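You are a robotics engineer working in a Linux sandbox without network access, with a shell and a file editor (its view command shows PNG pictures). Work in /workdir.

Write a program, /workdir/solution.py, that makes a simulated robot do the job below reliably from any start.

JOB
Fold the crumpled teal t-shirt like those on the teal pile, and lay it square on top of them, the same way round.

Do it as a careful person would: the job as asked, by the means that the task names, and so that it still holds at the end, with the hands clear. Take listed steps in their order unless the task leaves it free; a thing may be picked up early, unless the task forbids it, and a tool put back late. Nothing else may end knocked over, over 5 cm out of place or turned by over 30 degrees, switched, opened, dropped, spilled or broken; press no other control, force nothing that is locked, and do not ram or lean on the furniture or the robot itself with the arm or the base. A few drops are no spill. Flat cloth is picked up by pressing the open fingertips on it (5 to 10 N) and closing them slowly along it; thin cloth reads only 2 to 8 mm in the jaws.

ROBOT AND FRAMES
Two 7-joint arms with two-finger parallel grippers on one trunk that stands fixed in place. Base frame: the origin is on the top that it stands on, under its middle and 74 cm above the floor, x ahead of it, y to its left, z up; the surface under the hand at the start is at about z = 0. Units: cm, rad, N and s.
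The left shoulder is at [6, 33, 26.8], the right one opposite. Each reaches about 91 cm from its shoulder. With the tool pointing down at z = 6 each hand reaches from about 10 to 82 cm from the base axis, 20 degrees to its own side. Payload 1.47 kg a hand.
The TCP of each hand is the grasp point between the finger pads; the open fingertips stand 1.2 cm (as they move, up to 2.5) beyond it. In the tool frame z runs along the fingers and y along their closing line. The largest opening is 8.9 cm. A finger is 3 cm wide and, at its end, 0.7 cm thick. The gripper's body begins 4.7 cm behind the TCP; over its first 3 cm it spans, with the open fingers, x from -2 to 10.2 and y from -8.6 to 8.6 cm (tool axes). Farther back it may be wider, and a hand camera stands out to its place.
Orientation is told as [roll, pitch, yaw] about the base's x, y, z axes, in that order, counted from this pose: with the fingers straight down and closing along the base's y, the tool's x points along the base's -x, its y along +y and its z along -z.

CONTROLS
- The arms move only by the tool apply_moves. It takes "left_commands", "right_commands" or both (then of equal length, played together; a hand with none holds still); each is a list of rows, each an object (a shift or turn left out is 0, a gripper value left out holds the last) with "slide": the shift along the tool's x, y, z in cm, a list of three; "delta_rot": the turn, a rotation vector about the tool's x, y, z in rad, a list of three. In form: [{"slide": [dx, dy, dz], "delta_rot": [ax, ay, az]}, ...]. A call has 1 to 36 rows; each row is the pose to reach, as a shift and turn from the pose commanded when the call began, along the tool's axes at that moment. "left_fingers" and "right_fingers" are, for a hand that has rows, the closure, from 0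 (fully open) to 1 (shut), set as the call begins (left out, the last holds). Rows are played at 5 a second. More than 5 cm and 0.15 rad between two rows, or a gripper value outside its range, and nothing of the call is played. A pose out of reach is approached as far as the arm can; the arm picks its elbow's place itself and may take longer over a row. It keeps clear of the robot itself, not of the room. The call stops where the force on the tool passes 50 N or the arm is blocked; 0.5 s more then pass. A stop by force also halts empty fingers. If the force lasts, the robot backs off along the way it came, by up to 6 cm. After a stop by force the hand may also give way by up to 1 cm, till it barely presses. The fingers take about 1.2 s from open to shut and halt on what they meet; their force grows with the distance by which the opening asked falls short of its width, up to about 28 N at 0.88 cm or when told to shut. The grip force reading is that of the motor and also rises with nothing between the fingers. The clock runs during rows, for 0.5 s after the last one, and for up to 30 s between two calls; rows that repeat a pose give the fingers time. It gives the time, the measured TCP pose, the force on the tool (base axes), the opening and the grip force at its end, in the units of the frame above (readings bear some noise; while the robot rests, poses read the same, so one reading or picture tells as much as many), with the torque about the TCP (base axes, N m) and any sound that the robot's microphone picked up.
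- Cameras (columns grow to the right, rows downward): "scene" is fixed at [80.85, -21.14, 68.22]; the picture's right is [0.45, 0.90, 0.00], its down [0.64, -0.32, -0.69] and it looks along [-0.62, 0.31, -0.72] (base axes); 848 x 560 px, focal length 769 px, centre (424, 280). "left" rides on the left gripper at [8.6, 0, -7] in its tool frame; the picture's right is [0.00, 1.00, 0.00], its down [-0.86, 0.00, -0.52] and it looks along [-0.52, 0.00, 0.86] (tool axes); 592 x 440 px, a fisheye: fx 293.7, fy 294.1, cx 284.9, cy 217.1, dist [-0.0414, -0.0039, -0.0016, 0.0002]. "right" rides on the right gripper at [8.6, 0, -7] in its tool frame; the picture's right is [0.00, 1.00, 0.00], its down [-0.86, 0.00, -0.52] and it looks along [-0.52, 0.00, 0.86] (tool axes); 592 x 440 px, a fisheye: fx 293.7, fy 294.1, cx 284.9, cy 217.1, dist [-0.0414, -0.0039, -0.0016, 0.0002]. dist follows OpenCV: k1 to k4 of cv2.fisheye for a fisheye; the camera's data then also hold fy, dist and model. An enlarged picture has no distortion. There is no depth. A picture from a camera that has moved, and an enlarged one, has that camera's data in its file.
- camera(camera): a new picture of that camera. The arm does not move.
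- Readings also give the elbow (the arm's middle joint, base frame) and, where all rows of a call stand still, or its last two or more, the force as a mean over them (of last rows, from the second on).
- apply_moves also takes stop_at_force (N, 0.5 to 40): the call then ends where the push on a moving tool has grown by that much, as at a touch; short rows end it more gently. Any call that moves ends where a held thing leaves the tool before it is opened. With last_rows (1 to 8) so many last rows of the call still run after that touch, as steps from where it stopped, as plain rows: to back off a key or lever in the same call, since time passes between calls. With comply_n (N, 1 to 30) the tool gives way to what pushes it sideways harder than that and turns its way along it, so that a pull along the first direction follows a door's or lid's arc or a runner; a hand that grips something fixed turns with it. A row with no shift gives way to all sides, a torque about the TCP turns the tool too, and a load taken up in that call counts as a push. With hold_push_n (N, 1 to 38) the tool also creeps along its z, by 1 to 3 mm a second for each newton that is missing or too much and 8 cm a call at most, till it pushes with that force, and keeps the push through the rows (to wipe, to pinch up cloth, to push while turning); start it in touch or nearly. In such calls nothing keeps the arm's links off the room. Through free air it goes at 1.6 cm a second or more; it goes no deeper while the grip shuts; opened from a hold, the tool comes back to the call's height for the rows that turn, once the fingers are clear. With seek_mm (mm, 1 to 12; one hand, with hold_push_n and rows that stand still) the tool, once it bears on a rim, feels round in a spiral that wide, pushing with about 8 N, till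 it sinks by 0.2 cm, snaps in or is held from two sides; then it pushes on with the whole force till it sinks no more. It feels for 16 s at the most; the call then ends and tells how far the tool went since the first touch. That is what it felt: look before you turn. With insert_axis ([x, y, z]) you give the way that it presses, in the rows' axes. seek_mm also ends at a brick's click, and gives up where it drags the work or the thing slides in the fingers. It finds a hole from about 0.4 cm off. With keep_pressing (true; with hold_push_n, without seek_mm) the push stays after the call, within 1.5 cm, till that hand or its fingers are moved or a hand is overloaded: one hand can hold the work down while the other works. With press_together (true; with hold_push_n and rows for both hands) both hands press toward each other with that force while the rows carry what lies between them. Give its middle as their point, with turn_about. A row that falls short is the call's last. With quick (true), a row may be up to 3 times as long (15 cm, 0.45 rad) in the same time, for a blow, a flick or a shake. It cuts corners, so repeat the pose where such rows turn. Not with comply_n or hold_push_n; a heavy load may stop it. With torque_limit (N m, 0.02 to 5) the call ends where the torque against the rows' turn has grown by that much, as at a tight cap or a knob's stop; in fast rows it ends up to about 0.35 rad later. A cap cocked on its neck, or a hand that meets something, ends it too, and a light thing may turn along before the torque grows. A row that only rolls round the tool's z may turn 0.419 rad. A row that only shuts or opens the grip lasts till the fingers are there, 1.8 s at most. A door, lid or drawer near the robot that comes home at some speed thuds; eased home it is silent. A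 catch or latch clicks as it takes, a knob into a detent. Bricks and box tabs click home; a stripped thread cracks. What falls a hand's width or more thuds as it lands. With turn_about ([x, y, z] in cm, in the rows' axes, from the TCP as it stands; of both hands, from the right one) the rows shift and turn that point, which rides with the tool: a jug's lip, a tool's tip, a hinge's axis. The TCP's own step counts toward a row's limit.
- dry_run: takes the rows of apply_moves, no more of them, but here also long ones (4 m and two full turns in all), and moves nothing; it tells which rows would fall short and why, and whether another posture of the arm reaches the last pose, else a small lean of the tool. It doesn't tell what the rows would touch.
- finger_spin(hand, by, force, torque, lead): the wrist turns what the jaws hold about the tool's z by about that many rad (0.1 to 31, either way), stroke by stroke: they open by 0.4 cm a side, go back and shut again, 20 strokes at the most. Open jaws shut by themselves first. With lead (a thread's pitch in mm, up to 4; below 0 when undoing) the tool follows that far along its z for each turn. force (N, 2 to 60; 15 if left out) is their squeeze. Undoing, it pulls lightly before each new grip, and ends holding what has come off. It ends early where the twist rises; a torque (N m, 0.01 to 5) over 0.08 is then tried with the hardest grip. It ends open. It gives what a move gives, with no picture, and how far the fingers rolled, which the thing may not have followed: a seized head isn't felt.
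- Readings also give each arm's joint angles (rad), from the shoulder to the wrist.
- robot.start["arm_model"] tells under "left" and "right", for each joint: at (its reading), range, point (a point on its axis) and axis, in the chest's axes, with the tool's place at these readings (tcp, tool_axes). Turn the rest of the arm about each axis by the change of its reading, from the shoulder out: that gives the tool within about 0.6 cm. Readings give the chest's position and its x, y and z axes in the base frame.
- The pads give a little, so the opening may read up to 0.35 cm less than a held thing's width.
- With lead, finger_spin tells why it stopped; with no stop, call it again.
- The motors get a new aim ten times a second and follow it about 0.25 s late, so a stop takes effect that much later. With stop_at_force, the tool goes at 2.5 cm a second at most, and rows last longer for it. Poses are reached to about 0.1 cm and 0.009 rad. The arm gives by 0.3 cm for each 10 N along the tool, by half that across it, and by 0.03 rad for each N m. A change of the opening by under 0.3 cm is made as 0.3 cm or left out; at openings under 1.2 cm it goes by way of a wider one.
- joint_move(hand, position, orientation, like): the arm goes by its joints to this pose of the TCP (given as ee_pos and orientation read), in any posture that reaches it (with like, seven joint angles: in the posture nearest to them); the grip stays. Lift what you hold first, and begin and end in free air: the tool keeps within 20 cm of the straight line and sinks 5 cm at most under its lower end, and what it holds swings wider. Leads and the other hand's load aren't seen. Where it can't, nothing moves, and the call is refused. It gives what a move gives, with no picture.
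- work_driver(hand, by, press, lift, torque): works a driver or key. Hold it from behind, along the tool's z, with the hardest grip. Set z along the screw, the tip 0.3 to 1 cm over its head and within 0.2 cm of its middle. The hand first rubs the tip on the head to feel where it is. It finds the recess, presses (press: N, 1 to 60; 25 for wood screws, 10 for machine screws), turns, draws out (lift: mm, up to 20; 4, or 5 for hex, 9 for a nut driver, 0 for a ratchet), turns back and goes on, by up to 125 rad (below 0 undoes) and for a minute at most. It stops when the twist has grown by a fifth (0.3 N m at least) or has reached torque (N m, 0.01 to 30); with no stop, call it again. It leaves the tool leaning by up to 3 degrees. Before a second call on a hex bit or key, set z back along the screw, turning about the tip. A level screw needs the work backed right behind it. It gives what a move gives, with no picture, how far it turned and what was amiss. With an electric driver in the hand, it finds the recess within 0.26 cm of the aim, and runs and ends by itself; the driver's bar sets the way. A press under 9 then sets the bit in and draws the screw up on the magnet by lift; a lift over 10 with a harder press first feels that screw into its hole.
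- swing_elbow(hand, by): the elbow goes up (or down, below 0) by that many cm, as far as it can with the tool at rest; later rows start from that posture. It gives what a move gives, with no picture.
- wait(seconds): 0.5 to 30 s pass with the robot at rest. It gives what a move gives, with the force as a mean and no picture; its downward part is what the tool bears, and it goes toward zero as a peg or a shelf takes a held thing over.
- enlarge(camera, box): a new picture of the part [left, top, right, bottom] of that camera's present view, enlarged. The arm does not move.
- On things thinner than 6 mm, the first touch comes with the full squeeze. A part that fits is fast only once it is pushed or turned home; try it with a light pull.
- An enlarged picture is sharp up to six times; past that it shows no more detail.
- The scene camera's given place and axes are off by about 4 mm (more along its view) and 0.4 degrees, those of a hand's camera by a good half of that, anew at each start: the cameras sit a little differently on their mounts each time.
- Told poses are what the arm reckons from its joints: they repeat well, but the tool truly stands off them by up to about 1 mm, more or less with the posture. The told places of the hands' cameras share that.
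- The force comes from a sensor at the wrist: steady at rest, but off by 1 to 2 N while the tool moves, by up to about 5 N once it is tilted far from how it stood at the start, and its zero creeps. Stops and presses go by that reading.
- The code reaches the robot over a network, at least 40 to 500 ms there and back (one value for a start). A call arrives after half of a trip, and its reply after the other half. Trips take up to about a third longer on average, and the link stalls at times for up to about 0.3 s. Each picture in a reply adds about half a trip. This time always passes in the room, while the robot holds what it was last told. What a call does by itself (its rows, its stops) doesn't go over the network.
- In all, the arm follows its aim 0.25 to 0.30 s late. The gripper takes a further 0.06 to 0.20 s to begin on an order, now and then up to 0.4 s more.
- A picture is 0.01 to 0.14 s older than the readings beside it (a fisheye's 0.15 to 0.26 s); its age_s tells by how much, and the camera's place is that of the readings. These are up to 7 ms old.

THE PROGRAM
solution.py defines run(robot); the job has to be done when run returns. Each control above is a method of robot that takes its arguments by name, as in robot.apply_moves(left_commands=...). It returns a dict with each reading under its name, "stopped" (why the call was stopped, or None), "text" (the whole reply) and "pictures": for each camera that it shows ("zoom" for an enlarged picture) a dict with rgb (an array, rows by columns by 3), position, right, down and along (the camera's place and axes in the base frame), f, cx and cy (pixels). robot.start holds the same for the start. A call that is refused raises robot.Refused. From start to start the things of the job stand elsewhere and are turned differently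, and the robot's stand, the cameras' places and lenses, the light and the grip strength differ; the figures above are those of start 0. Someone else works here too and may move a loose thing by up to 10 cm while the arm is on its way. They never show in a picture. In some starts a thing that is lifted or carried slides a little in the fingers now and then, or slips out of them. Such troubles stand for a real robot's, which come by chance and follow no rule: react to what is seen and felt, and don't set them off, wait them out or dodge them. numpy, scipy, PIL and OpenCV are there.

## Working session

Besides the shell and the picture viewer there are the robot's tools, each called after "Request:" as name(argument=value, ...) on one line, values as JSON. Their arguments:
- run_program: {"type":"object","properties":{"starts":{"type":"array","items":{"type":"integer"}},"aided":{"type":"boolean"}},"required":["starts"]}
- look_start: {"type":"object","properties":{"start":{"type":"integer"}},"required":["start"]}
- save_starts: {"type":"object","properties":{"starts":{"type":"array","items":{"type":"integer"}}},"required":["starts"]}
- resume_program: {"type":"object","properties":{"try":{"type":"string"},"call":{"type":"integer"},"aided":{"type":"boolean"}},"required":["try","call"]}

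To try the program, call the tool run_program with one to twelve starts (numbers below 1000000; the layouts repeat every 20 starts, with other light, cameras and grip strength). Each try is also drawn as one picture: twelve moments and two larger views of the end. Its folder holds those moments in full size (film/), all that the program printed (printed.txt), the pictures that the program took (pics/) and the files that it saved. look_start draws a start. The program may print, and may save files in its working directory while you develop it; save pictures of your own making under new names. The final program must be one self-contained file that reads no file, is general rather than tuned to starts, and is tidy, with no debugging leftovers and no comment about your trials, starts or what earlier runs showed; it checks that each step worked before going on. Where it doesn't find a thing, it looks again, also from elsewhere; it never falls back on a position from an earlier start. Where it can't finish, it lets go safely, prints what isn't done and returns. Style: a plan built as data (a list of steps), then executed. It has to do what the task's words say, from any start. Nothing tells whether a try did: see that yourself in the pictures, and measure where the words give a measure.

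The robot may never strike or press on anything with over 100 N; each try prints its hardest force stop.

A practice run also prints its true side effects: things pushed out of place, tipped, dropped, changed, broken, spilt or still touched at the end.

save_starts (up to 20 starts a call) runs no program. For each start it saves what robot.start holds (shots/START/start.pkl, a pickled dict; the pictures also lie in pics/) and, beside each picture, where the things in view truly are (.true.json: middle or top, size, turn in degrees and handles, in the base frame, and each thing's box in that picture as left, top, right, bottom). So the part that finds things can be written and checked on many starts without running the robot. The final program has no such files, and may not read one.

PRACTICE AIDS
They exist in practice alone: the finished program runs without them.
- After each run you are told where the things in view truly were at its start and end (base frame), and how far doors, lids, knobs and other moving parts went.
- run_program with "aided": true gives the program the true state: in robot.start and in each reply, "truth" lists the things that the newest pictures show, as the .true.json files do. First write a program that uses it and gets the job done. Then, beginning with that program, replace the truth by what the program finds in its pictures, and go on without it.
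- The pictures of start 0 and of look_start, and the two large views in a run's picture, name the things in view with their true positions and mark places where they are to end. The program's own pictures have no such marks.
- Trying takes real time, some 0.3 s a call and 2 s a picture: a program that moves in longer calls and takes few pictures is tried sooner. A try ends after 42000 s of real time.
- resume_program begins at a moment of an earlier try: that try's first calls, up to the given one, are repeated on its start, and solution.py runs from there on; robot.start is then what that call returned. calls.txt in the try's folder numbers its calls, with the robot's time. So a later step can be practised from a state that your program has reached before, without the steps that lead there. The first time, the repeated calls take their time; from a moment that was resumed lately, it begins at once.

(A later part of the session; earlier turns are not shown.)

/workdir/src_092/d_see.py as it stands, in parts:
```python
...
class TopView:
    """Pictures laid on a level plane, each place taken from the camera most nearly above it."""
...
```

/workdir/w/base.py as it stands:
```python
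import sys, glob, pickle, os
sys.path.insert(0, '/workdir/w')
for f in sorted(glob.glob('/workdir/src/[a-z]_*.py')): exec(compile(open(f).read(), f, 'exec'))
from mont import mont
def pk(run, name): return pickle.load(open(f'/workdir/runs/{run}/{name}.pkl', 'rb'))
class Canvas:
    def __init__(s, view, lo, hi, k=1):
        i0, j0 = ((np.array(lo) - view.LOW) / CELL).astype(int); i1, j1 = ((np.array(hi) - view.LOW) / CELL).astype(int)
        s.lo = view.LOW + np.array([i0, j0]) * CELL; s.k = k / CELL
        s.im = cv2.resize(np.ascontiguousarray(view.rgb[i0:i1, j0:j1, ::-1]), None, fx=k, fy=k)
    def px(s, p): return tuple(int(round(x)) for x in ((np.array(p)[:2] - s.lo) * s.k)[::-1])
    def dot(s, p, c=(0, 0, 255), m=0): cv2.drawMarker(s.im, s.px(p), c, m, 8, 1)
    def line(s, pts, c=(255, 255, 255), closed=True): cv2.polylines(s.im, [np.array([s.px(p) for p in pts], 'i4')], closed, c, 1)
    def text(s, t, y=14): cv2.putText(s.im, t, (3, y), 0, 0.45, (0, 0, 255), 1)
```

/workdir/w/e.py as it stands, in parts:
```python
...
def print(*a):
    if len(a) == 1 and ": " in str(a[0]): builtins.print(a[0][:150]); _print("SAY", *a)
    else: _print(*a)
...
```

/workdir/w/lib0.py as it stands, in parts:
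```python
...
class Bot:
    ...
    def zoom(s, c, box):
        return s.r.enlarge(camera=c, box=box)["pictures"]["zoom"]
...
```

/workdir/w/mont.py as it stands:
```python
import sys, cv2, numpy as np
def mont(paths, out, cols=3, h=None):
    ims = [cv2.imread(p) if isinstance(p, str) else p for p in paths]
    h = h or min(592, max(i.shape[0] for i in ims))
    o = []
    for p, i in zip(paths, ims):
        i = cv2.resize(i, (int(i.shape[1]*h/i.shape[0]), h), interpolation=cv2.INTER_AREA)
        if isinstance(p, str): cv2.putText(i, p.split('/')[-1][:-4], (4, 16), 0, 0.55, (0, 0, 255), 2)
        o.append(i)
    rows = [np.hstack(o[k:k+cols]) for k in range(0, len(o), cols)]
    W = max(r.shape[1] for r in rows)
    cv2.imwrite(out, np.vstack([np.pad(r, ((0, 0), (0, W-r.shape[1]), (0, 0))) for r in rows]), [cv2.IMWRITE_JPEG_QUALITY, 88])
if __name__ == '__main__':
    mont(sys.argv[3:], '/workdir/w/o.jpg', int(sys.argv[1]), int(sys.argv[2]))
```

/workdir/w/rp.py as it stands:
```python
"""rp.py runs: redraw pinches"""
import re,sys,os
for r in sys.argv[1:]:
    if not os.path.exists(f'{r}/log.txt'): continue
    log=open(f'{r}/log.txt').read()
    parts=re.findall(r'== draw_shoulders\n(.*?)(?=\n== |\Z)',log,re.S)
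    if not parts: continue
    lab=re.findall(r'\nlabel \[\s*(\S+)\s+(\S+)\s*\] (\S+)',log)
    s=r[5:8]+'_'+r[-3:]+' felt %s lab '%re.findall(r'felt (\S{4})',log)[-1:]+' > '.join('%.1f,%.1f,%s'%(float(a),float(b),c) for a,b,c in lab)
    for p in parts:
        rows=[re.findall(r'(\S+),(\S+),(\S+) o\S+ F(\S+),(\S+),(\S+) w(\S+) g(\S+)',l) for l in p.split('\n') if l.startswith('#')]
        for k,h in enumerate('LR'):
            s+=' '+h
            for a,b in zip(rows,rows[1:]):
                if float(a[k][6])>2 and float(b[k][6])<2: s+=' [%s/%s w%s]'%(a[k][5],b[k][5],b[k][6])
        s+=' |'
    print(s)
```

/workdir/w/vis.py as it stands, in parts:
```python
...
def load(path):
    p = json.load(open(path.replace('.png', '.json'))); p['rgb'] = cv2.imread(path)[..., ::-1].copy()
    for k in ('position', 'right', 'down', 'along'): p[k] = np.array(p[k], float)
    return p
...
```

Request:
run_program(starts=[359,360,361,362,363,364,366,367,368,370,371,372], aided=true)

```text
start 359: the program ran to its end; ended at 136 s after 90 calls; force stops 0; side effects: none; picture: runs/103_start359/film.png
truly, at the start (base frame, cm): teal t-shirt middle [41.6, 6.7, 2.0], its own corners (two of the hem, then the upper outer ends) [[54.1, 11.0, 0.2], [49.4, 13.2, 0.2], [49.5, 9.9, 0.5], [44.1, 13.3, 6.8]], the middle of its top edge [42.7, -18.1, 0.8], 26% lying open; folded teal t-shirt middle [42.0, 49.9, 2.9], turned 91.0 degrees; folded teal t-shirt middle [41.4, 50.7, 0.9], turned 89.0 degrees
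truly, at the end (base frame, cm): teal t-shirt middle [40.5, -7.0, 0.5], its own corners (two of the hem, then the upper outer ends) [[49.8, -42.8, 1.7], [24.3, -43.3, 0.2], [20.3, 4.7, 0.1], [38.7, 12.6, 1.2]], the middle of its top edge [43.7, 23.8, 0.2], 73% lying open; laundry tote middle [9.3, -54.9, 4.3], turned -1.0 degrees
fold the near side in: a move was stopped: stopped in row 2 (right hand): the force on the tool changed by as much as was asked; the commanded pose no
fold the near side in: a move was stopped: stopped in row 2 (right hand): the force on the tool changed by as much as was asked; the commanded pose no
Gave up: a move was stopped: stopped in row 2 (right hand): the force on the tool changed by as much as was asked; the commanded pose now lies on the

start 360: the program crashed; ended at 222 s after 125 calls; force stops 0; side effects: none; picture: runs/103_start360/film.png
truly, at the start (base frame, cm): teal t-shirt middle [47.2, 4.0, 2.0], its own corners (two of the hem, then the upper outer ends) [[60.3, 6.1, 0.2], [56.1, 9.0, 0.2], [55.6, 5.8, 0.5], [50.9, 10.1, 6.8]], the middle of its top edge [44.0, -20.5, 0.8], 26% lying open; folded teal t-shirt middle [47.0, 45.0, 2.9], turned 91.0 degrees
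truly, at the end (base frame, cm): teal t-shirt middle [51.7, 44.8, 5.1], its own corners (two of the hem, then the upper outer ends) [[35.7, 38.5, 4.4], [36.8, 53.4, 4.4], [50.4, 44.1, 4.4], [46.1, 48.2, 5.3]], the middle of its top edge [34.7, 45.3, 4.1], 27% lying open; folded teal t-shirt middle [47.0, 45.0, 2.9], turned 91.0 degrees; folded teal t-shirt middle [46.4, 45.7, 0.9], turned 89.0 degrees
Traceback (most recent call last):
  File "solution.py", line 1322, in run
    real_run(Spy(robot))
    ~~~~~~~~^^^^^^^^^^^^
  File "solution.py", line 1255, in run
    stage.do(job)
    ~~~~~~~~^^^^^
  File "solution.py", line 1221, in do
    step.do(job.arms)
    ~~~~~~~^^^^^^^^^^
  File "solution.py", line 1302, in do
    u, v = project(pic, xyz(CENTRE + (-8, 0), 6))
                            ^^^^^^
NameError: name 'CENTRE' is not defined

start 361: the program crashed; ended at 231 s after 127 calls; force stops 0; side effects: none; picture: runs/103_start361/film.png
truly, at the start (base frame, cm): teal t-shirt middle [46.5, -11.9, 2.0], its own corners (two of the hem, then the upper outer ends) [[59.4, -9.2, 0.2], [55.0, -6.4, 0.2], [54.7, -9.7, 0.5], [49.8, -5.6, 6.8]], the middle of its top edge [44.5, -36.6, 0.8], 26% lying open; folded teal t-shirt middle [42.0, 34.9, 2.9], turned 91.0 degrees; folded teal t-shirt middle [41.4, 35.7, 0.9], turned 89.0 degrees
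truly, at the end (base frame, cm): teal t-shirt middle [45.3, 34.7, 5.1], its own corners (two of the hem, then the upper outer ends) [[29.7, 31.8, 5.1], [28.9, 44.4, 4.9], [43.6, 35.0, 4.4], [40.8, 38.9, 5.0]], the middle of its top edge [28.8, 33.7, 4.1], 28% lying open; folded teal t-shirt middle [42.0, 34.9, 2.9], turned 91.0 degrees; folded teal t-shirt middle [41.4, 35.7, 0.9], turned 89.0 degrees
Traceback (most recent call last):
  File "solution.py", line 1322, in run
    real_run(Spy(robot))
    ~~~~~~~~^^^^^^^^^^^^
  File "solution.py", line 1255, in run
    stage.do(job)
    ~~~~~~~~^^^^^
  File "solution.py", line 1221, in do
    step.do(job.arms)
    ~~~~~~~^^^^^^^^^^
  File "solution.py", line 1302, in do
    u, v = project(pic, xyz(CENTRE + (-8, 0), 6))
                            ^^^^^^
NameError: name 'CENTRE' is not defined

start 362: the program crashed; ended at 241 s after 136 calls; force stops 0; side effects: none; picture: runs/103_start362/film.png
truly, at the start (base frame, cm): teal t-shirt middle [48.5, 1.2, 2.0], its own corners (two of the hem, then the upper outer ends) [[61.0, 5.4, 0.2], [56.3, 7.6, 0.2], [56.4, 4.4, 0.5], [51.0, 7.8, 6.8]], the middle of its top edge [49.3, -23.5, 0.8], 26% lying open
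truly, at the end (base frame, cm): teal t-shirt middle [51.5, 44.7, 5.1], its own corners (two of the hem, then the upper outer ends) [[35.5, 38.9, 4.5], [39.1, 53.9, 5.0], [50.8, 48.3, 4.4], [47.1, 48.5, 6.2]], the middle of its top edge [34.7, 45.4, 4.1], 28% lying open; folded teal t-shirt middle [47.0, 45.0, 2.9], turned 91.0 degrees; folded teal t-shirt middle [46.4, 45.7, 0.9], turned 89.0 degrees
Traceback (most recent call last):
  File "solution.py", line 1322, in run
    real_run(Spy(robot))
    ~~~~~~~~^^^^^^^^^^^^
  File "solution.py", line 1255, in run
    stage.do(job)
    ~~~~~~~~^^^^^
  File "solution.py", line 1221, in do
    step.do(job.arms)
    ~~~~~~~^^^^^^^^^^
  File "solution.py", line 1302, in do
    u, v = project(pic, xyz(CENTRE + (-8, 0), 6))
                            ^^^^^^
NameError: name 'CENTRE' is not defined

start 363: the program crashed; ended at 223 s after 127 calls; force stops 0; side effects: none; picture: runs/103_start363/film.png
truly, at the start (base frame, cm): teal t-shirt middle [51.4, -4.4, 2.0], its own corners (two of the hem, then the upper outer ends) [[64.6, -3.5, 0.2], [60.6, -0.2, 0.2], [59.9, -3.4, 0.5], [55.6, 1.3, 6.8]], the middle of its top edge [46.0, -28.6, 0.8], 26% lying open; folded teal t-shirt middle [47.0, 45.0, 2.9], turned 91.0 degrees; folded teal t-shirt middle [46.4, 45.7, 0.9], turned 89.0 degrees
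truly, at the end (base frame, cm): teal t-shirt middle [51.4, 45.5, 5.1], its own corners (two of the hem, then the upper outer ends) [[37.4, 37.1, 4.9], [40.9, 57.1, 4.5], [46.0, 41.3, 4.5], [45.3, 50.1, 5.2]], the middle of its top edge [33.8, 44.8, 4.1], 27% lying open; folded teal t-shirt middle [47.0, 45.0, 2.9], turned 91.0 degrees; folded teal t-shirt middle [46.4, 45.7, 0.9], turned 89.0 degrees
Traceback (most recent call last):
  File "solution.py", line 1322, in run
    real_run(Spy(robot))
    ~~~~~~~~^^^^^^^^^^^^
  File "solution.py", line 1255, in run
    stage.do(job)
    ~~~~~~~~^^^^^
  File "solution.py", line 1221, in do
    step.do(job.arms)
    ~~~~~~~^^^^^^^^^^
  File "solution.py", line 1302, in do
    u, v = project(pic, xyz(CENTRE + (-8, 0), 6))
                            ^^^^^^
NameError: name 'CENTRE' is not defined

start 364: the program crashed; ended at 254 s after 125 calls; force stops 0; side effects: none; picture: runs/103_start364/film.png
truly, at the start (base frame, cm): teal t-shirt middle [47.1, 2.4, 2.0], its own corners (two of the hem, then the upper outer ends) [[60.2, 3.5, 0.2], [56.3, 6.8, 0.2], [55.5, 3.5, 0.5], [51.2, 8.2, 6.8]], the middle of its top edge [41.9, -21.8, 0.8], 26% lying open; folded teal t-shirt middle [47.0, 49.9, 2.9], turned 91.0 degrees; folded teal t-shirt middle [46.4, 50.7, 0.9], turned 89.0 degrees
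truly, at the end (base frame, cm): teal t-shirt middle [52.4, 49.9, 5.6], its own corners (two of the hem, then the upper outer ends) [[37.3, 43.2, 4.2], [41.1, 56.2, 4.5], [52.2, 53.4, 5.9], [48.4, 51.9, 6.0]], the middle of its top edge [35.1, 49.8, 4.1], 27% lying open; folded teal t-shirt middle [47.0, 49.9, 2.9], turned 91.0 degrees; folded teal t-shirt middle [46.4, 50.7, 0.9], turned 89.0 degrees
Traceback (most recent call last):
  File "solution.py", line 1322, in run
    real_run(Spy(robot))
    ~~~~~~~~^^^^^^^^^^^^
  File "solution.py", line 1255, in run
    stage.do(job)
    ~~~~~~~~^^^^^
  File "solution.py", line 1221, in do
    step.do(job.arms)
    ~~~~~~~^^^^^^^^^^
  File "solution.py", line 1302, in do
    u, v = project(pic, xyz(CENTRE + (-8, 0), 6))
                            ^^^^^^
NameError: name 'CENTRE' is not defined

start 366: the program crashed; ended at 297 s after 144 calls; force stops 0; side effects: none; picture: runs/103_start366/film.png
truly, at the start (base frame, cm): teal t-shirt middle [49.4, -3.4, 2.0], its own corners (two of the hem, then the upper outer ends) [[62.5, -1.5, 0.2], [58.3, 1.5, 0.2], [57.7, -1.7, 0.5], [53.1, 2.7, 6.8]], the middle of its top edge [45.8, -27.9, 0.8], 26% lying open; folded teal t-shirt middle [47.0, 45.0, 2.9], turned 91.0 degrees; folded teal t-shirt middle [46.4, 45.7, 0.9], turned 89.0 degrees
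truly, at the end (base frame, cm): teal t-shirt middle [51.2, 44.9, 5.2], its own corners (two of the hem, then the upper outer ends) [[35.9, 37.6, 4.6], [36.2, 53.5, 4.6], [49.4, 43.9, 4.4], [47.2, 47.2, 5.0]], the middle of its top edge [34.1, 45.0, 4.1], 28% lying open; folded teal t-shirt middle [47.0, 45.0, 2.9], turned 91.0 degrees; folded teal t-shirt middle [46.4, 45.7, 0.9], turned 89.0 degrees
hang it smooth: the hem is curled
Traceback (most recent call last):
  File "solution.py", line 1322, in run
    real_run(Spy(robot))
    ~~~~~~~~^^^^^^^^^^^^
  File "solution.py", line 1255, in run
    stage.do(job)
    ~~~~~~~~^^^^^
  File "solution.py", line 1221, in do
    step.do(job.arms)
    ~~~~~~~^^^^^^^^^^
  File "solution.py", line 1302, in do
    u, v = project(pic, xyz(CENTRE + (-8, 0), 6))
                            ^^^^^^
NameError: name 'CENTRE' is not defined

start 367: the program crashed; ended at 228 s after 125 calls; force stops 0; side effects: none; picture: runs/103_start367/film.png
truly, at the start (base frame, cm): teal t-shirt middle [49.2, -9.0, 2.0], its own corners (two of the hem, then the upper outer ends) [[62.4, -8.9, 0.2], [58.7, -5.4, 0.2], [57.7, -8.5, 0.5], [53.7, -3.5, 6.8]], the middle of its top edge [42.3, -32.8, 0.8], 26% lying open; folded teal t-shirt middle [47.0, 35.0, 2.9], turned 91.0 degrees; folded teal t-shirt middle [46.4, 35.7, 0.9], turned 89.0 degrees
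truly, at the end (base frame, cm): teal t-shirt middle [51.5, 35.6, 5.3], its own corners (two of the hem, then the upper outer ends) [[36.1, 27.5, 4.5], [38.9, 44.0, 5.7], [49.3, 35.3, 4.4], [46.8, 38.6, 5.3]], the middle of its top edge [34.1, 35.5, 4.1], 27% lying open; folded teal t-shirt middle [47.0, 35.0, 2.9], turned 91.0 degrees; folded teal t-shirt middle [46.4, 35.7, 0.9], turned 89.0 degrees
Traceback (most recent call last):
  File "solution.py", line 1322, in run
    real_run(Spy(robot))
    ~~~~~~~~^^^^^^^^^^^^
  File "solution.py", line 1255, in run
    stage.do(job)
    ~~~~~~~~^^^^^
  File "solution.py", line 1221, in do
    step.do(job.arms)
    ~~~~~~~^^^^^^^^^^
  File "solution.py", line 1302, in do
    u, v = project(pic, xyz(CENTRE + (-8, 0), 6))
                            ^^^^^^
NameError: name 'CENTRE' is not defined

start 368: the program crashed; ended at 220 s after 122 calls; force stops 0; side effects: none; picture: runs/103_start368/film.png
truly, at the start (base frame, cm): teal t-shirt middle [43.0, 5.1, 2.0], its own corners (two of the hem, then the upper outer ends) [[55.2, 10.2, 0.2], [50.4, 12.0, 0.2], [50.7, 8.8, 0.5], [45.1, 11.9, 6.8]], the middle of its top edge [45.5, -19.5, 0.8], 26% lying open; folded teal t-shirt middle [42.0, 49.9, 2.9], turned 91.0 degrees; folded teal t-shirt middle [41.4, 50.7, 0.9], turned 89.0 degrees
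truly, at the end (base frame, cm): teal t-shirt middle [45.7, 49.8, 5.3], its own corners (two of the hem, then the upper outer ends) [[30.6, 44.3, 4.7], [31.0, 59.8, 4.7], [43.5, 48.4, 4.4], [40.4, 53.6, 5.8]], the middle of its top edge [30.5, 49.9, 4.1], 27% lying open; folded teal t-shirt middle [42.0, 49.9, 2.9], turned 91.0 degrees; folded teal t-shirt middle [41.4, 50.7, 0.9], turned 89.0 degrees
Traceback (most recent call last):
  File "solution.py", line 1322, in run
    real_run(Spy(robot))
    ~~~~~~~~^^^^^^^^^^^^
  File "solution.py", line 1255, in run
    stage.do(job)
    ~~~~~~~~^^^^^
  File "solution.py", line 1221, in do
    step.do(job.arms)
    ~~~~~~~^^^^^^^^^^
  File "solution.py", line 1302, in do
    u, v = project(pic, xyz(CENTRE + (-8, 0), 6))
                            ^^^^^^
NameError: name 'CENTRE' is not defined

start 370: the program crashed; ended at 244 s after 128 calls; force stops 0; side effects: none; picture: runs/103_start370/film.png
truly, at the start (base frame, cm): teal t-shirt middle [45.5, -2.1, 2.0], its own corners (two of the hem, then the upper outer ends) [[58.3, 0.7, 0.2], [53.9, 3.4, 0.2], [53.7, 0.1, 0.5], [48.7, 4.2, 6.8]], the middle of its top edge [43.7, -26.8, 0.8], 26% lying open
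truly, at the end (base frame, cm): teal t-shirt middle [51.5, 44.7, 5.3], its own corners (two of the hem, then the upper outer ends) [[34.2, 37.2, 4.9], [38.7, 53.9, 5.2], [51.0, 43.7, 4.4], [48.9, 48.6, 6.4]], the middle of its top edge [35.6, 43.8, 4.2], 26% lying open; folded teal t-shirt middle [47.0, 45.0, 2.9], turned 91.0 degrees; folded teal t-shirt middle [46.4, 45.7, 0.9], turned 89.0 degrees
Traceback (most recent call last):
  File "solution.py", line 1322, in run
    real_run(Spy(robot))
    ~~~~~~~~^^^^^^^^^^^^
  File "solution.py", line 1255, in run
    stage.do(job)
    ~~~~~~~~^^^^^
  File "solution.py", line 1221, in do
    step.do(job.arms)
    ~~~~~~~^^^^^^^^^^
  File "solution.py", line 1302, in do
    u, v = project(pic, xyz(CENTRE + (-8, 0), 6))
                            ^^^^^^
NameError: name 'CENTRE' is not defined

start 371: the program crashed; ended at 206 s after 123 calls; force stops 0; side effects: none; picture: runs/103_start371/film.png
truly, at the start (base frame, cm): teal t-shirt middle [44.0, 2.6, 2.0], its own corners (two of the hem, then the upper outer ends) [[57.2, 3.2, 0.2], [53.3, 6.6, 0.2], [52.5, 3.4, 0.5], [48.2, 8.3, 6.8]], the middle of its top edge [38.1, -21.4, 0.8], 26% lying open; folded teal t-shirt middle [42.0, 44.9, 2.9], turned 91.0 degrees; folded teal t-shirt middle [41.4, 45.7, 0.9], turned 89.0 degrees
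truly, at the end (base frame, cm): teal t-shirt middle [45.7, 45.1, 5.2], its own corners (two of the hem, then the upper outer ends) [[30.2, 38.9, 4.5], [30.9, 53.3, 4.5], [43.2, 42.2, 4.4], [41.7, 50.2, 5.3]], the middle of its top edge [28.8, 43.9, 4.1], 27% lying open; folded teal t-shirt middle [42.0, 44.9, 2.9], turned 91.0 degrees; folded teal t-shirt middle [41.4, 45.7, 0.9], turned 89.0 degrees
Traceback (most recent call last):
  File "solution.py", line 1322, in run
    real_run(Spy(robot))
    ~~~~~~~~^^^^^^^^^^^^
  File "solution.py", line 1255, in run
    stage.do(job)
    ~~~~~~~~^^^^^
  File "solution.py", line 1221, in do
    step.do(job.arms)
    ~~~~~~~^^^^^^^^^^
  File "solution.py", line 1302, in do
    u, v = project(pic, xyz(CENTRE + (-8, 0), 6))
                            ^^^^^^
NameError: name 'CENTRE' is not defined

start 372: the program crashed; ended at 264 s after 138 calls; force stops 0; side effects: none; picture: runs/103_start372/film.png
truly, at the start (base frame, cm): teal t-shirt middle [43.6, -1.8, 2.0], its own corners (two of the hem, then the upper outer ends) [[56.6, 0.2, 0.2], [52.4, 3.2, 0.2], [51.9, -0.1, 0.5], [47.2, 4.3, 6.8]], the middle of its top edge [40.2, -26.3, 0.8], 26% lying open
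truly, at the end (base frame, cm): teal t-shirt middle [41.5, 44.9, 5.3], its own corners (two of the hem, then the upper outer ends) [[25.9, 37.4, 5.4], [26.6, 50.8, 4.7], [39.7, 41.2, 4.8], [37.5, 49.4, 6.6]], the middle of its top edge [25.8, 46.1, 4.1], 26% lying open; folded teal t-shirt middle [37.0, 44.9, 2.9], turned 91.0 degrees; folded teal t-shirt middle [36.4, 45.7, 0.9], turned 89.0 degrees
hang it smooth: the hem is curled
Traceback (most recent call last):
  File "solution.py", line 1322, in run
    real_run(Spy(robot))
    ~~~~~~~~^^^^^^^^^^^^
  File "solution.py", line 1255, in run
    stage.do(job)
    ~~~~~~~~^^^^^
  File "solution.py", line 1221, in do
    step.do(job.arms)
    ~~~~~~~^^^^^^^^^^
  File "solution.py", line 1302, in do
    u, v = project(pic, xyz(CENTRE + (-8, 0), 6))
                            ^^^^^^
NameError: name 'CENTRE' is not defined
```

```bash
cd /workdir; python3 w/rp.py runs/103_*; python3 w/fin.py runs/103_* | cut -c1-130
```

```text
103_start359 u -16.5..17.5 (34.0) v -19.0..13.9 (32.9) fill 0.75 h [3.  3.4 3.8] top 0 neck None
103_start360 u -16.4..17.6 (34.0) v -19.0..13.6 (32.6) fill 0.75 h [2.2 2.8 3. ] top 0 neck None
103_start361 u -17.4..17.0 (34.4) v -19.0..14.0 (33.0) fill 0.75 h [3.  3.6 3.8] top 0 neck None
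103_start362 u -16.6..17.4 (34.0) v -19.0..13.8 (32.8) fill 0.76 h [3.2 3.8 4.2] top 0 neck None
103_start363 u -16.8..17.5 (34.2) v -19.0..14.0 (33.0) fill 0.74 h [1.8 2.4 2.8] top 0 neck None
103_start364 u -16.5..17.4 (33.9) v -13.0..13.6 (26.6) fill 0.92 h [2.8 3.4 3.6] top 0 neck None
103_start366 u -16.6..17.4 (34.0) v -19.0..13.8 (32.8) fill 0.75 h [2.6 3.  3.2] top 0 neck None
103_start367 u -16.6..17.4 (34.0) v -19.0..13.8 (32.8) fill 0.77 h [2.8 3.2 3.6] top 0 neck None
103_start368 u -16.5..17.4 (33.9) v -13.0..13.6 (26.6) fill 0.92 h [2.8 3.2 3.6] top 0 neck None
103_start370 u -16.8..17.4 (34.1) v -19.0..13.8 (32.8) fill 0.76 h [3.4 4.  4.2] top 0 neck None
103_start371 u -17.0..17.1 (34.1) v -19.0..13.6 (32.6) fill 0.77 h [2.8 3.4 3.6] top 0 neck None
103_start372 u -16.5..17.5 (34.0) v -19.0..13.8 (32.8) fill 0.76 h [2.8 3.2 3.6] top 0 neck None
```

View /workdir/w/o.jpg

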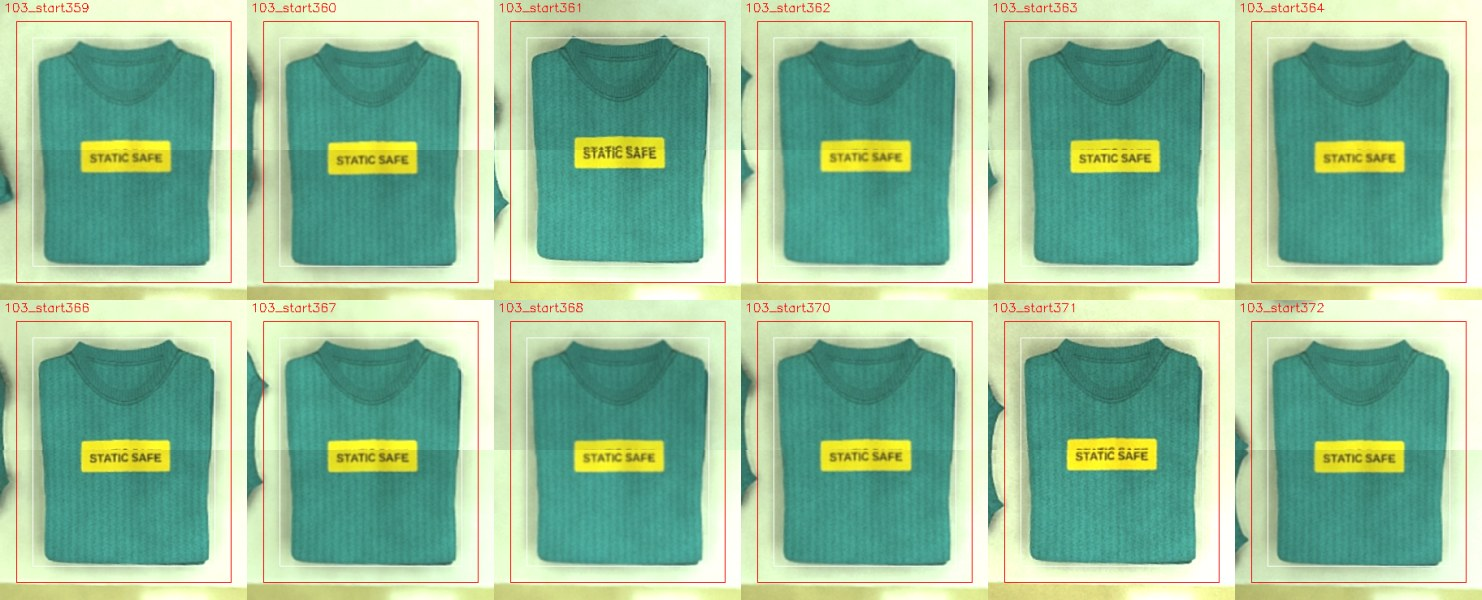

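```bash
cd /workdir; awk '/== check_laid/{f=1} f' runs/103_start359/log.txt | sed -E 's/^(#[0-9]+ t=[0-9]+ [a-z]+) [^|]*\|/\1/' | cut -c1-210 | head -40; python3 - <<'E'
import sys,glob,cv2,os,numpy as np
sys.path.insert(0,'/workdir/w')
from mont import mont
ims=[]
for r in sorted(glob.glob('runs/103_*'))[1:]:
    for f in sorted(glob.glob(r+'/pics/*zoom.png'))[-2:]:
        im=cv2.resize(np.clip(cv2.imread(f)*1.3,0,255).astype('u1'),(280,208),interpolation=cv2.INTER_AREA); cv2.putText(im,r[-3:],(5,200),0,0.5,(0,0,255),1); ims.append(im)
mont(ims,'/workdir/w/o.jpg',6,208)
E
```

```text
== check_laid
#59 t=94 apply 41.5,-35.7,38.0 o-0.00,0.35,-1.57 F-0.3,-0.2,-0.2 w8.87 g0 j0.6,-0.5,-0.7,2.0,0.1,1.6,-1.6 e-0,-41,55
flat Frame(origin=array([57.96, 25.6 ]), u=array([1.  , 0.01])) len 68.1 med 68.6 collar -14.258447703484357 -14.258447703484357 sides [[-34.0, 0.2], [-40.5, 0.1], [-45.2, -0.2], [-36.7, -0.1], [-36.6, 0.2], [-
== fold_near_side
near {'left': (-35.25844770348436, -9.518746206274596), 'right': (-34.05843297251736, -66.33914071554358)} width 28.516895406968715
#62 t=98 apply 25.1,-41.3,7.9 o-0.15,0.12,-1.58 F0.1,0.0,0.0 w4.4 g0 j0.2,-0.7,-0.7,2.9,-0.5,1.0,-1.7 e-8,-39,52
#65 t=101 apply 25.0,-41.4,3.9 o-0.15,0.11,-1.58 F-0.7,1.7,4.6 w4.4 g0 j0.2,-0.5,-0.8,3.0,-0.5,0.7,-1.7 e-3,-39,55 stopped in row 2 (right hand): the force on the tool changed by as much as was asked; the comma
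SAY fold the near side in: a move was stopped: stopped in row 2 (right hand): the force on the tool changed by as much as was asked; the commanded pose now lies on the row's line, as far along as the tool got
#66 t=103 apply 25.0,-41.4,3.9 o-0.15,0.11,-1.58 F-0.1,0.2,0.0 w4.99 g0 j0.2,-0.5,-0.8,3.0,-0.5,0.7,-1.7 e-3,-39,55
#67 t=104 apply 25.6,-41.9,15.7 o-0.15,0.11,-1.57 F-0.2,-0.2,-0.3 w4.99 g0 j0.2,-0.8,-0.6,2.8,-0.4,1.3,-1.7 e-12,-39,50
#68 t=107 apply 41.7,-35.7,37.9 o-0.01,0.35,-1.57 F-0.4,0.0,-0.1 w8.87 g0 j0.5,-0.4,-0.6,2.0,0.1,1.6,-1.6 e-0,-40,55
flat Frame(origin=array([57.78, 25.6 ]), u=array([1.  , 0.01])) len 68.1 med 68.6 collar -14.177153905791386 -14.177153905791386 sides [[-34.1, 0.3], [-40.8, 0.0], [-44.9, -0.3], [-36.7, -0.0], [-36.6, 0.2], [-
== fold_near_side
near {'left': (-35.177153905791386, -9.19961226279613), 'right': (-34.1041718189721, -66.21914893337703)} width 28.35430781158277
#71 t=110 apply 24.8,-41.4,8.0 o-0.16,0.12,-1.57 F0.0,0.1,-0.1 w4.37 g0 j0.1,-0.6,-0.7,2.9,-0.4,1.0,-1.7 e-8,-39,53
#74 t=113 apply 25.1,-41.4,3.9 o-0.16,0.11,-1.57 F-0.3,-0.6,2.9 w4.37 g0 j0.2,-0.4,-0.8,3.0,-0.4,0.7,-1.7 e-2,-39,55 stopped in row 2 (right hand): the force on the tool changed by as much as was asked; the com
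SAY fold the near side in: a move was stopped: stopped in row 2 (right hand): the force on the tool changed by as much as was asked; the commanded pose now lies on the row's line, as far along as the tool got
#75 t=115 apply 25.0,-41.4,3.9 o-0.16,0.11,-1.57 F1.2,-0.3,0.1 w4.96 g0 j0.2,-0.4,-0.8,3.0,-0.4,0.7,-1.7 e-2,-39,55
#76 t=116 apply 25.7,-41.9,15.8 o-0.16,0.11,-1.57 F0.5,-0.1,0.1 w4.96 g0 j0.2,-0.8,-0.6,2.8,-0.4,1.3,-1.7 e-11,-39,50
#77 t=118 apply 41.5,-35.7,38.0 o-0.00,0.36,-1.57 F-0.2,0.0,-0.1 w8.83 g0 j0.5,-0.4,-0.6,2.0,0.1,1.6,-1.7 e-0,-39,55
flat Frame(origin=array([57.99, 25.6 ]), u=array([1.  , 0.01])) len 68.1 med 68.6 collar -14.190056014395935 -14.190056014395935 sides [[-34.5, 0.3], [-40.7, 0.1], [-45.2, -0.2], [-36.7, -0.1], [-36.6, -0.0], [
== fold_near_side
near {'left': (-35.190056014395935, -9.34692397040632), 'right': (-34.044949768879114, -66.3680693097301)} width 28.38011202879187
#80 t=122 apply 25.0,-41.5,8.0 o-0.15,0.11,-1.57 F0.1,0.1,0.0 w4.37 g0 j0.1,-0.6,-0.7,3.0,-0.4,0.9,-1.7 e-7,-38,53
#83 t=125 apply 25.1,-41.4,3.9 o-0.15,0.10,-1.58 F1.0,1.4,2.7 w4.37 g0 j0.2,-0.4,-0.7,3.0,-0.4,0.7,-1.7 e-2,-38,55 stopped in row 2 (right hand): the force on the tool changed by as much as was asked; the comma
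SAY Gave up: a move was stopped: stopped in row 2 (right hand): the force on the tool changed by as much as was asked; the commanded pose now lies on the row's line, as far along as the tool got. Not done: fold
#84 t=127 apply 25.0,-41.4,3.9 o-0.16,0.11,-1.58 F0.0,0.0,0.1 w4.96 g0 j0.2,-0.4,-0.7,3.0,-0.4,0.7,-1.7 e-2,-38,55
#85 t=128 apply 25.6,-41.8,15.8 o-0.15,0.10,-1.58 F0.0,0.2,-0.5 w4.96 g0 j0.1,-0.8,-0.5,2.8,-0.3,1.3,-1.7 e-11,-38,50
#86 t=130 apply 25.6,-41.9,15.8 o-0.16,0.11,-1.57 F0.0,-0.3,-0.1 w8.87 g0 j0.1,-0.8,-0.5,2.8,-0.3,1.3,-1.7 e-11,-38,51
#87 t=131 apply 25.6,-41.9,15.8 o-0.16,0.11,-1.57 F0.0,0.0,-0.5 w8.87 g0 j0.1,-0.8,-0.5,2.8,-0.3,1.3,-1.7 e-11,-38,51
#88 t=133 joint 25.6,-41.9,15.8 o-0.16,0.11,-1.57 F0.1,-0.2,-0.2 w8.87 g0 j0.1,-0.8,-0.5,2.8,-0.3,1.3,-1.7 e-11,-38,51
#89 t=135 apply 25.6,-41.9,26.0 o-0.16,0.11,-1.57 F0.0,0.3,-0.4 w8.83 g0 j0.1,-0.9,-0.4,2.5,-0.2,1.6,-1.7 e-12,-38,50
#90 t=136 joint 37.9,-47.4,32.0 o0.00,0.00,-1.57 F0.4,-0.1,-0.5 w8.87 g0 j0.2,-0.5,-0.5,2.2,-0.2,1.4,-1.8 e-3,-37,55
```

View /workdir/w/o.jpg

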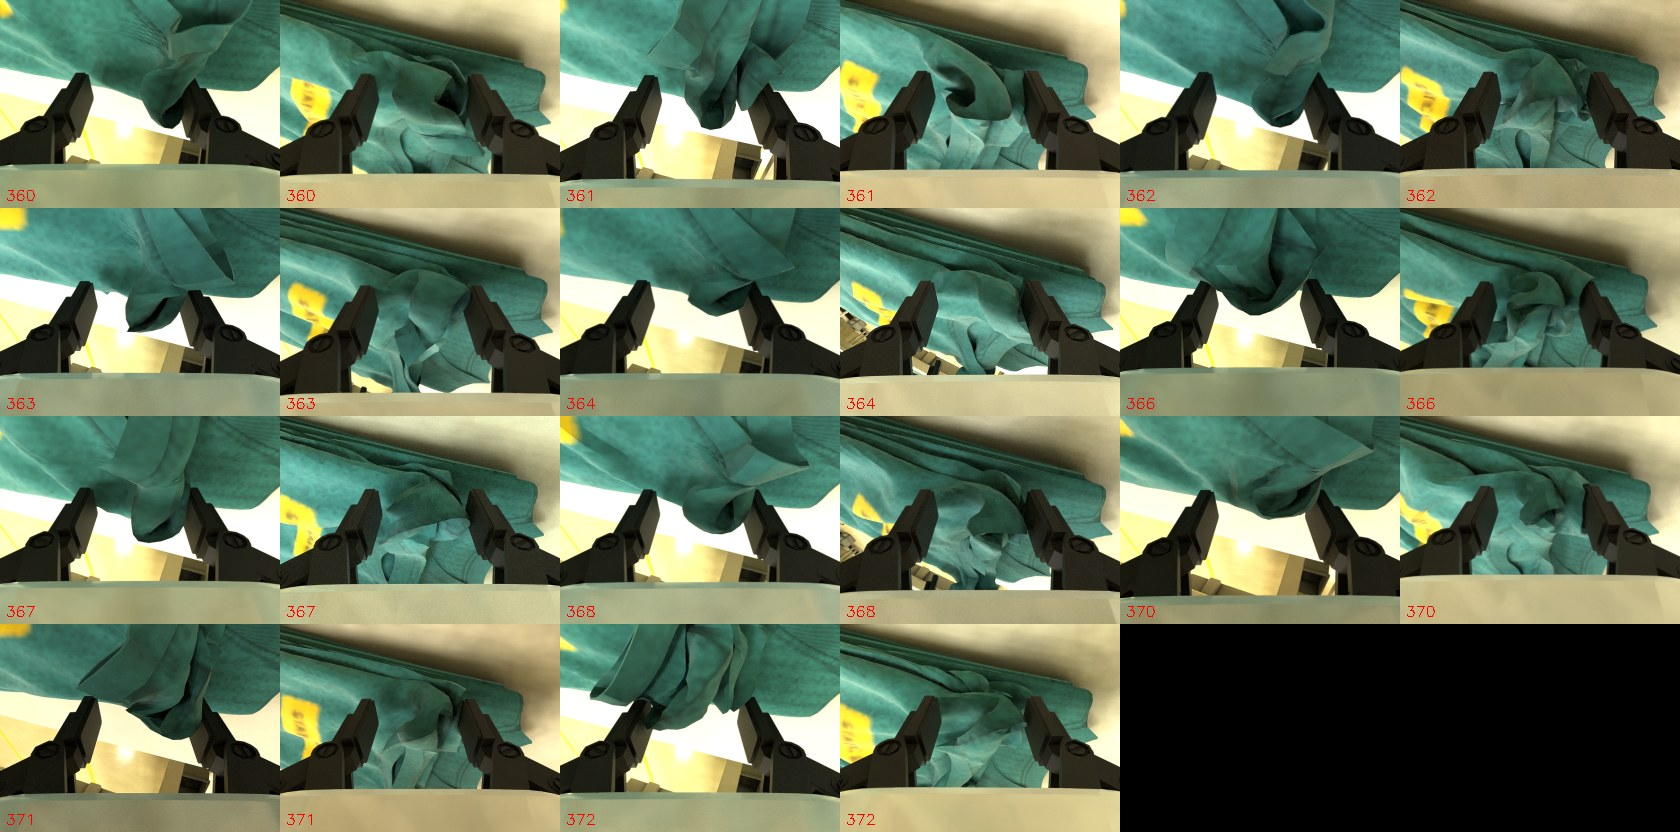

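```bash
cd /workdir; python3 - <<'E'
import json,glob,re,numpy as np
seen={}
for f in sorted(glob.glob('shots/*/pics/*.true.json')):
    n=int(f.split('/')[1]); d=json.load(open(f)); d=d if isinstance(d,list) else d.get('things',d)
    for t in d:
        if 'shirt' not in t['name']: seen.setdefault(n%20,{})[t['name']]=(t.get('centre'),t.get('size'),t.get('yaw'))
for n in sorted(seen): print(n,{k:v for k,v in seen[n].items() if 'tote' in k})
for r in sorted(glob.glob('runs/103_*')+glob.glob('runs/091_*')+glob.glob('runs/089_*')):
    log=open(r+'/log.txt').read(); m=re.search(r'== fold_near_side\n.*\n(?:#.*\n)(#.*\n)',log)
    t=re.findall(r'tote',log)
    if m: print(r[5:],int(r.split('start')[1])%20,m[1].split('|')[1][:60])
E
python3 - <<'E'
import sys,glob,cv2,os,numpy as np
sys.path.insert(0,'/workdir/w')
from mont import mont
fs=sorted(glob.glob('/workdir/runs/103_start359/pics/*right.png'))[-2:]+sorted(glob.glob('/workdir/runs/103_start359/film/*'))[8:9]
mont([cv2.imread(f) for f in fs],'/workdir/w/o.jpg',3,420)
E
```

```text
089_start300 0  25.2,-38.8,3.1 o-0.20,0.08,-1.59 F-0.4,1.1,4.2 w4.49 g0 j0.
089_start302 2  27.2,-39.3,2.9 o-0.11,0.06,-1.57 F-0.2,0.1,3.3 w4.45 g0 j0.
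089_start303 3  26.4,-40.0,3.0 o-0.13,0.07,-1.58 F-0.6,0.5,4.0 w4.39 g0 j-0
089_start306 6  25.6,-40.8,3.0 o-0.14,0.09,-1.59 F0.5,0.3,3.7 w4.37 g0 j0.4
089_start308 8  25.6,-40.8,3.0 o-0.14,0.08,-1.59 F0.0,0.5,3.5 w4.45 g0 j0.2
089_start309 9  26.4,-40.4,2.9 o-0.12,0.07,-1.58 F-0.2,0.8,3.6 w4.41 g0 j0.
089_start310 10  27.9,-39.0,2.9 o-0.09,0.05,-1.56 F-0.3,1.4,3.6 w4.47 g1 j0.
089_start312 12  26.3,-41.1,3.0 o-0.12,0.09,-1.59 F0.5,0.8,4.7 w4.35 g0 j0.3
089_start313 13  28.6,-40.2,2.7 o-0.05,0.04,-1.59 F0.0,-0.5,3.7 w4.44 g0 j0.
089_start315 15  26.2,-40.5,3.0 o-0.12,0.09,-1.57 F-0.3,0.3,3.3 w4.44 g0 j0.
089_start321 1  25.1,-51.1,2.7 o0.09,0.02,-1.59 F0.6,0.1,0.2 w4.4 g0 j-0.1,
089_start327 7  25.4,-52.6,2.7 o0.10,0.00,-1.57 F0.5,-0.1,0.2 w4.45 g0 j0.0
091_start328 8  25.5,-40.8,3.0 o-0.16,0.10,-1.58 F-0.2,0.5,3.7 w4.39 g0 j0.
091_start329 9  26.1,-41.1,3.0 o-0.12,0.09,-1.57 F0.7,0.9,5.3 w4.39 g1 j0.4
091_start330 10  26.5,-40.5,3.0 o-0.12,0.08,-1.58 F0.3,0.5,4.6 w4.44 g0 j0.4
091_start331 11  26.2,-41.4,3.0 o-0.12,0.09,-1.58 F0.0,1.0,4.1 w4.39 g0 j0.3
091_start332 12  24.8,-41.0,3.1 o-0.16,0.10,-1.59 F-0.1,0.4,2.6 w4.44 g0 j0.
091_start333 13  26.0,-41.7,2.9 o-0.12,0.09,-1.57 F0.8,0.8,4.8 w4.44 g0 j-0.
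091_start334 14  25.3,-40.6,3.1 o-0.16,0.09,-1.60 F0.9,1.0,5.3 w4.41 g0 j0.3
091_start336 16  25.0,-40.6,3.1 o-0.18,0.11,-1.58 F0.4,0.9,3.6 w4.39 g1 j0.3
091_start338 18  25.2,-41.0,3.1 o-0.16,0.10,-1.58 F0.1,1.0,4.0 w4.4 g0 j0.3,
091_start339 19  26.2,-38.3,3.1 o-0.17,0.06,-1.59 F0.1,0.1,3.3 w4.4 g0 j0.2,
091_start341 1  24.2,-52.0,2.8 o0.09,0.01,-1.57 F0.2,-0.1,0.2 w4.37 g0 j-0.
091_start344 4  28.4,-40.5,2.7 o-0.05,0.05,-1.56 F-0.9,0.5,3.3 w4.41 g0 j0.
103_start359 19  25.0,-41.4,3.9 o-0.15,0.11,-1.58 F-0.7,1.7,4.6 w4.4 g0 j0.2
103_start360 0  24.9,-40.6,3.1 o-0.18,0.11,-1.59 F-0.1,0.6,2.6 w4.39 g0 j0.
103_start361 1  25.3,-51.5,2.7 o0.08,0.01,-1.57 F0.1,0.2,-0.1 w4.44 g0 j0.0
103_start362 2  24.2,-41.3,3.1 o-0.19,0.13,-1.57 F0.1,0.7,3.8 w4.44 g0 j0.4
103_start363 3  25.2,-41.4,3.0 o-0.14,0.10,-1.58 F0.0,1.0,3.9 w4.39 g1 j-0.
103_start364 4  25.3,-38.7,3.1 o-0.19,0.08,-1.58 F0.4,0.4,3.3 w4.44 g0 j0.3
103_start366 6  25.5,-39.5,3.1 o-0.17,0.08,-1.60 F0.0,0.3,3.2 w4.39 g0 j-0.
103_start367 7  23.8,-48.9,2.7 o-0.00,0.10,-1.59 F-0.3,0.5,2.3 w4.41 g1 j-0
103_start368 8  26.2,-37.9,3.2 o-0.17,0.07,-1.57 F0.6,0.8,4.3 w4.41 g0 j0.3
103_start370 10  26.1,-39.8,7.9 o-0.14,0.09,-1.57 F0.2,0.9,0.7 w4.36 g0 j0.3
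103_start371 11  26.2,-40.2,3.1 o-0.14,0.08,-1.58 F0.0,0.2,3.9 w4.41 g0 j0.3
103_start372 12  26.3,-39.7,3.0 o-0.14,0.08,-1.59 F-0.6,-0.2,3.7 w4.37 g0 j0
```

View /workdir/w/o.jpg

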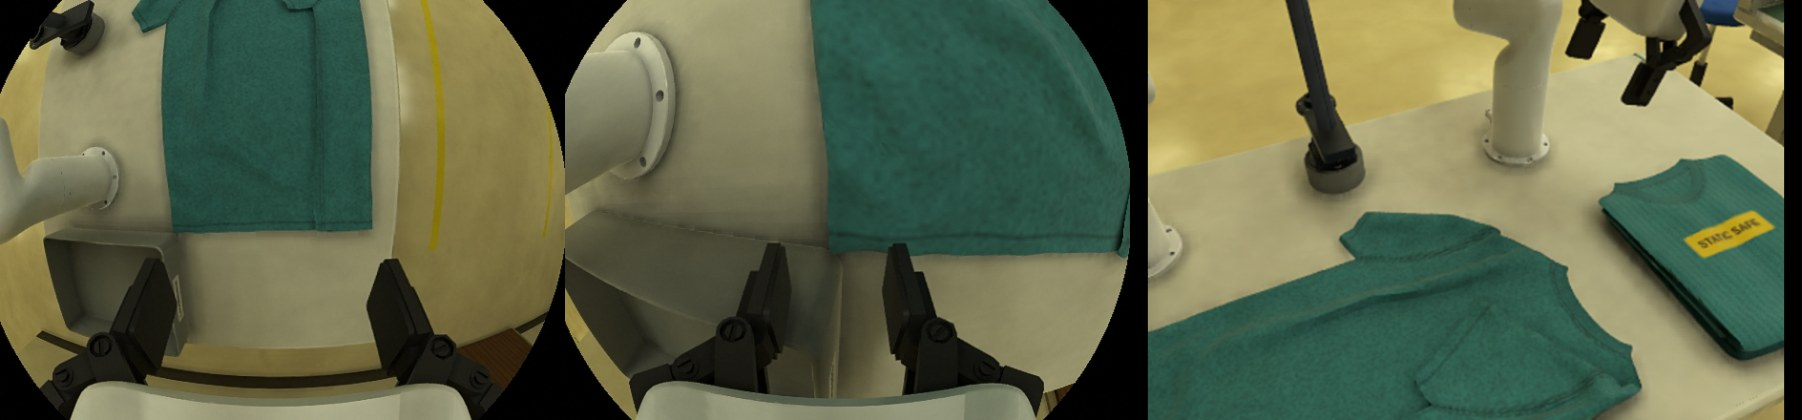

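```bash
cd /workdir; ls shots | tr '\n' ' '; ls shots/19 shots/19/pics; python3 - <<'E'
import json,glob,re,numpy as np
seen={}
for f in sorted(glob.glob('shots/*/**/*.true.json',recursive=True)):
    n=int(f.split('/')[1]); d=json.load(open(f))
    d=d if isinstance(d,list) else next(v for v in d.values() if isinstance(v,list))
    for t in d:
        if 'shirt' not in t['name']: seen.setdefault(n%20,{})[t['name']]={k:v for k,v in t.items() if k in('centre','middle','size','yaw','turn')}
for n in sorted(seen): print(n,seen[n])
E
cat > w/tote.py <<'E'
exec(open('/workdir/w/base.py').read())
ims=[];done=set()
for r in sorted(glob.glob('runs/103_*')+glob.glob('runs/091_*')+glob.glob('runs/089_*'),key=lambda r:(int(r.split('start')[1])%20,-int(r[5:8]))):
    n=int(r.split('start')[1])%20
    if n in done: continue
    log=open(r+'/log.txt').read()
    m=re.search(r'== fold_near_side\n.*\n#(\d+)',log)
    fs=[f for f in sorted(glob.glob(r+'/look*.pkl')) if int(f[-7:-4])<int(m[1])]
    if not fs: continue
    done.add(n); v=TopView(pickle.load(open(fs[-1],'rb')),0.3); c=Canvas(v,(0,-70),(45,-25),1); c.dot((24,-41)); c.text('%d (%s)'%(n,r[-3:])); ims.append(np.clip(c.im*1.4,0,255).astype('u1'))
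mont(ims,'/workdir/w/o.jpg',6,225)
E
python3 w/tote.py
```

```text
0 1 10 11 12 13 14 15 16 17 18 19 2 3 4 5 6 7 8 9 shots/19:
pics
start.pkl

shots/19/pics:
000_left.json
000_left.png
000_left.true.json
000_right.json
000_right.png
000_right.true.json
000_scene.json
000_scene.png
000_scene.true.jsonTraceback (most recent call last):
  File "/workdir/w/tote.py", line 7, in <module>
    m=re.search(r'== fold_near_side\n.*\n#(\d+)',log)
      ^^
NameError: name 're' is not defined. Did you mean: 'r'? Or did you forget to import 're'?
```

View /workdir/w/o.jpg

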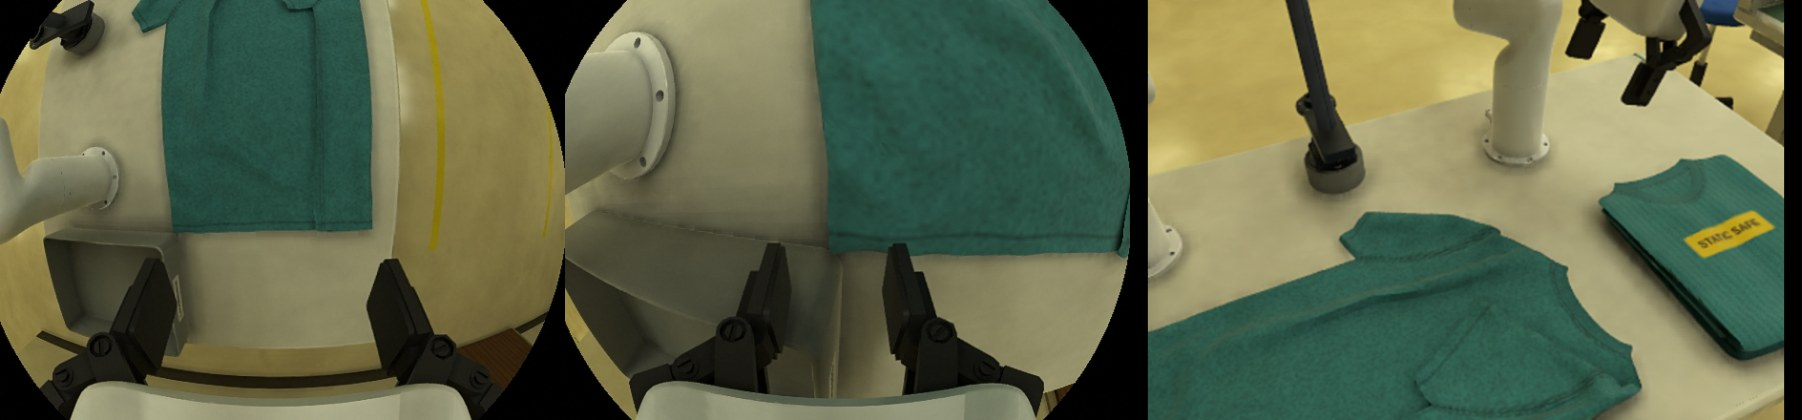

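```bash
cd /workdir; sed -i '1a import re' w/tote.py; python3 w/tote.py; grep -h "^pile" runs/103_start359/log.txt runs/103_start364/log.txt runs/103_start368/log.txt runs/103_start360/log.txt; grep -A3 -h "^== check_laid" runs/103_start3{59,64,68,60,62}/log.txt | grep ^flat | cut -c1-90; grep -h carry runs/103_*/log.txt | tr '\n' ' '
```

```text
pile Frame(origin=array([42.6, 50.1]), u=array([1., 0.])) 35.19999885559082 28.199996948242188 3.6 bench Frame(origin=array([43.5, 26. ]), u=array([1., 0.]))
pile Frame(origin=array([47.6, 49.8]), u=array([1., 0.])) 35.60000419616699 28.400001525878906 3.0 bench Frame(origin=array([43.5, 26. ]), u=array([1., 0.]))
pile Frame(origin=array([42.5, 50. ]), u=array([1., 0.])) 35.0 28.0 3.6 bench Frame(origin=array([43.5, 26. ]), u=array([1., 0.]))
pile Frame(origin=array([47.8, 44.9]), u=array([1., 0.])) 35.599998474121094 28.19999885559082 3.0 bench Frame(origin=array([43.5, 25.3]), u=array([1., 0.]))
flat Frame(origin=array([57.96, 25.6 ]), u=array([1.  , 0.01])) len 68.1 med 68.6 collar -
flat Frame(origin=array([57.99, 25.8 ]), u=array([1.  , 0.01])) len 66.7 med 67.5 collar -
flat Frame(origin=array([57.14, 26.2 ]), u=array([1., 0.])) len 66.3 med 66.9 collar -12.5
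flat Frame(origin=array([57.8, 25.4]), u=array([ 1., -0.])) len 66.1 med 66.2 collar -13.7
flat Frame(origin=array([57.87, 25.  ]), u=array([1.  , 0.02])) len 67.5 med 68.1 collar -
carry 13 carry 23 carry 14 carry 15 carry 12 carry 13 carry 24 carry 12 carry 14 carry 13 carry 14 
```

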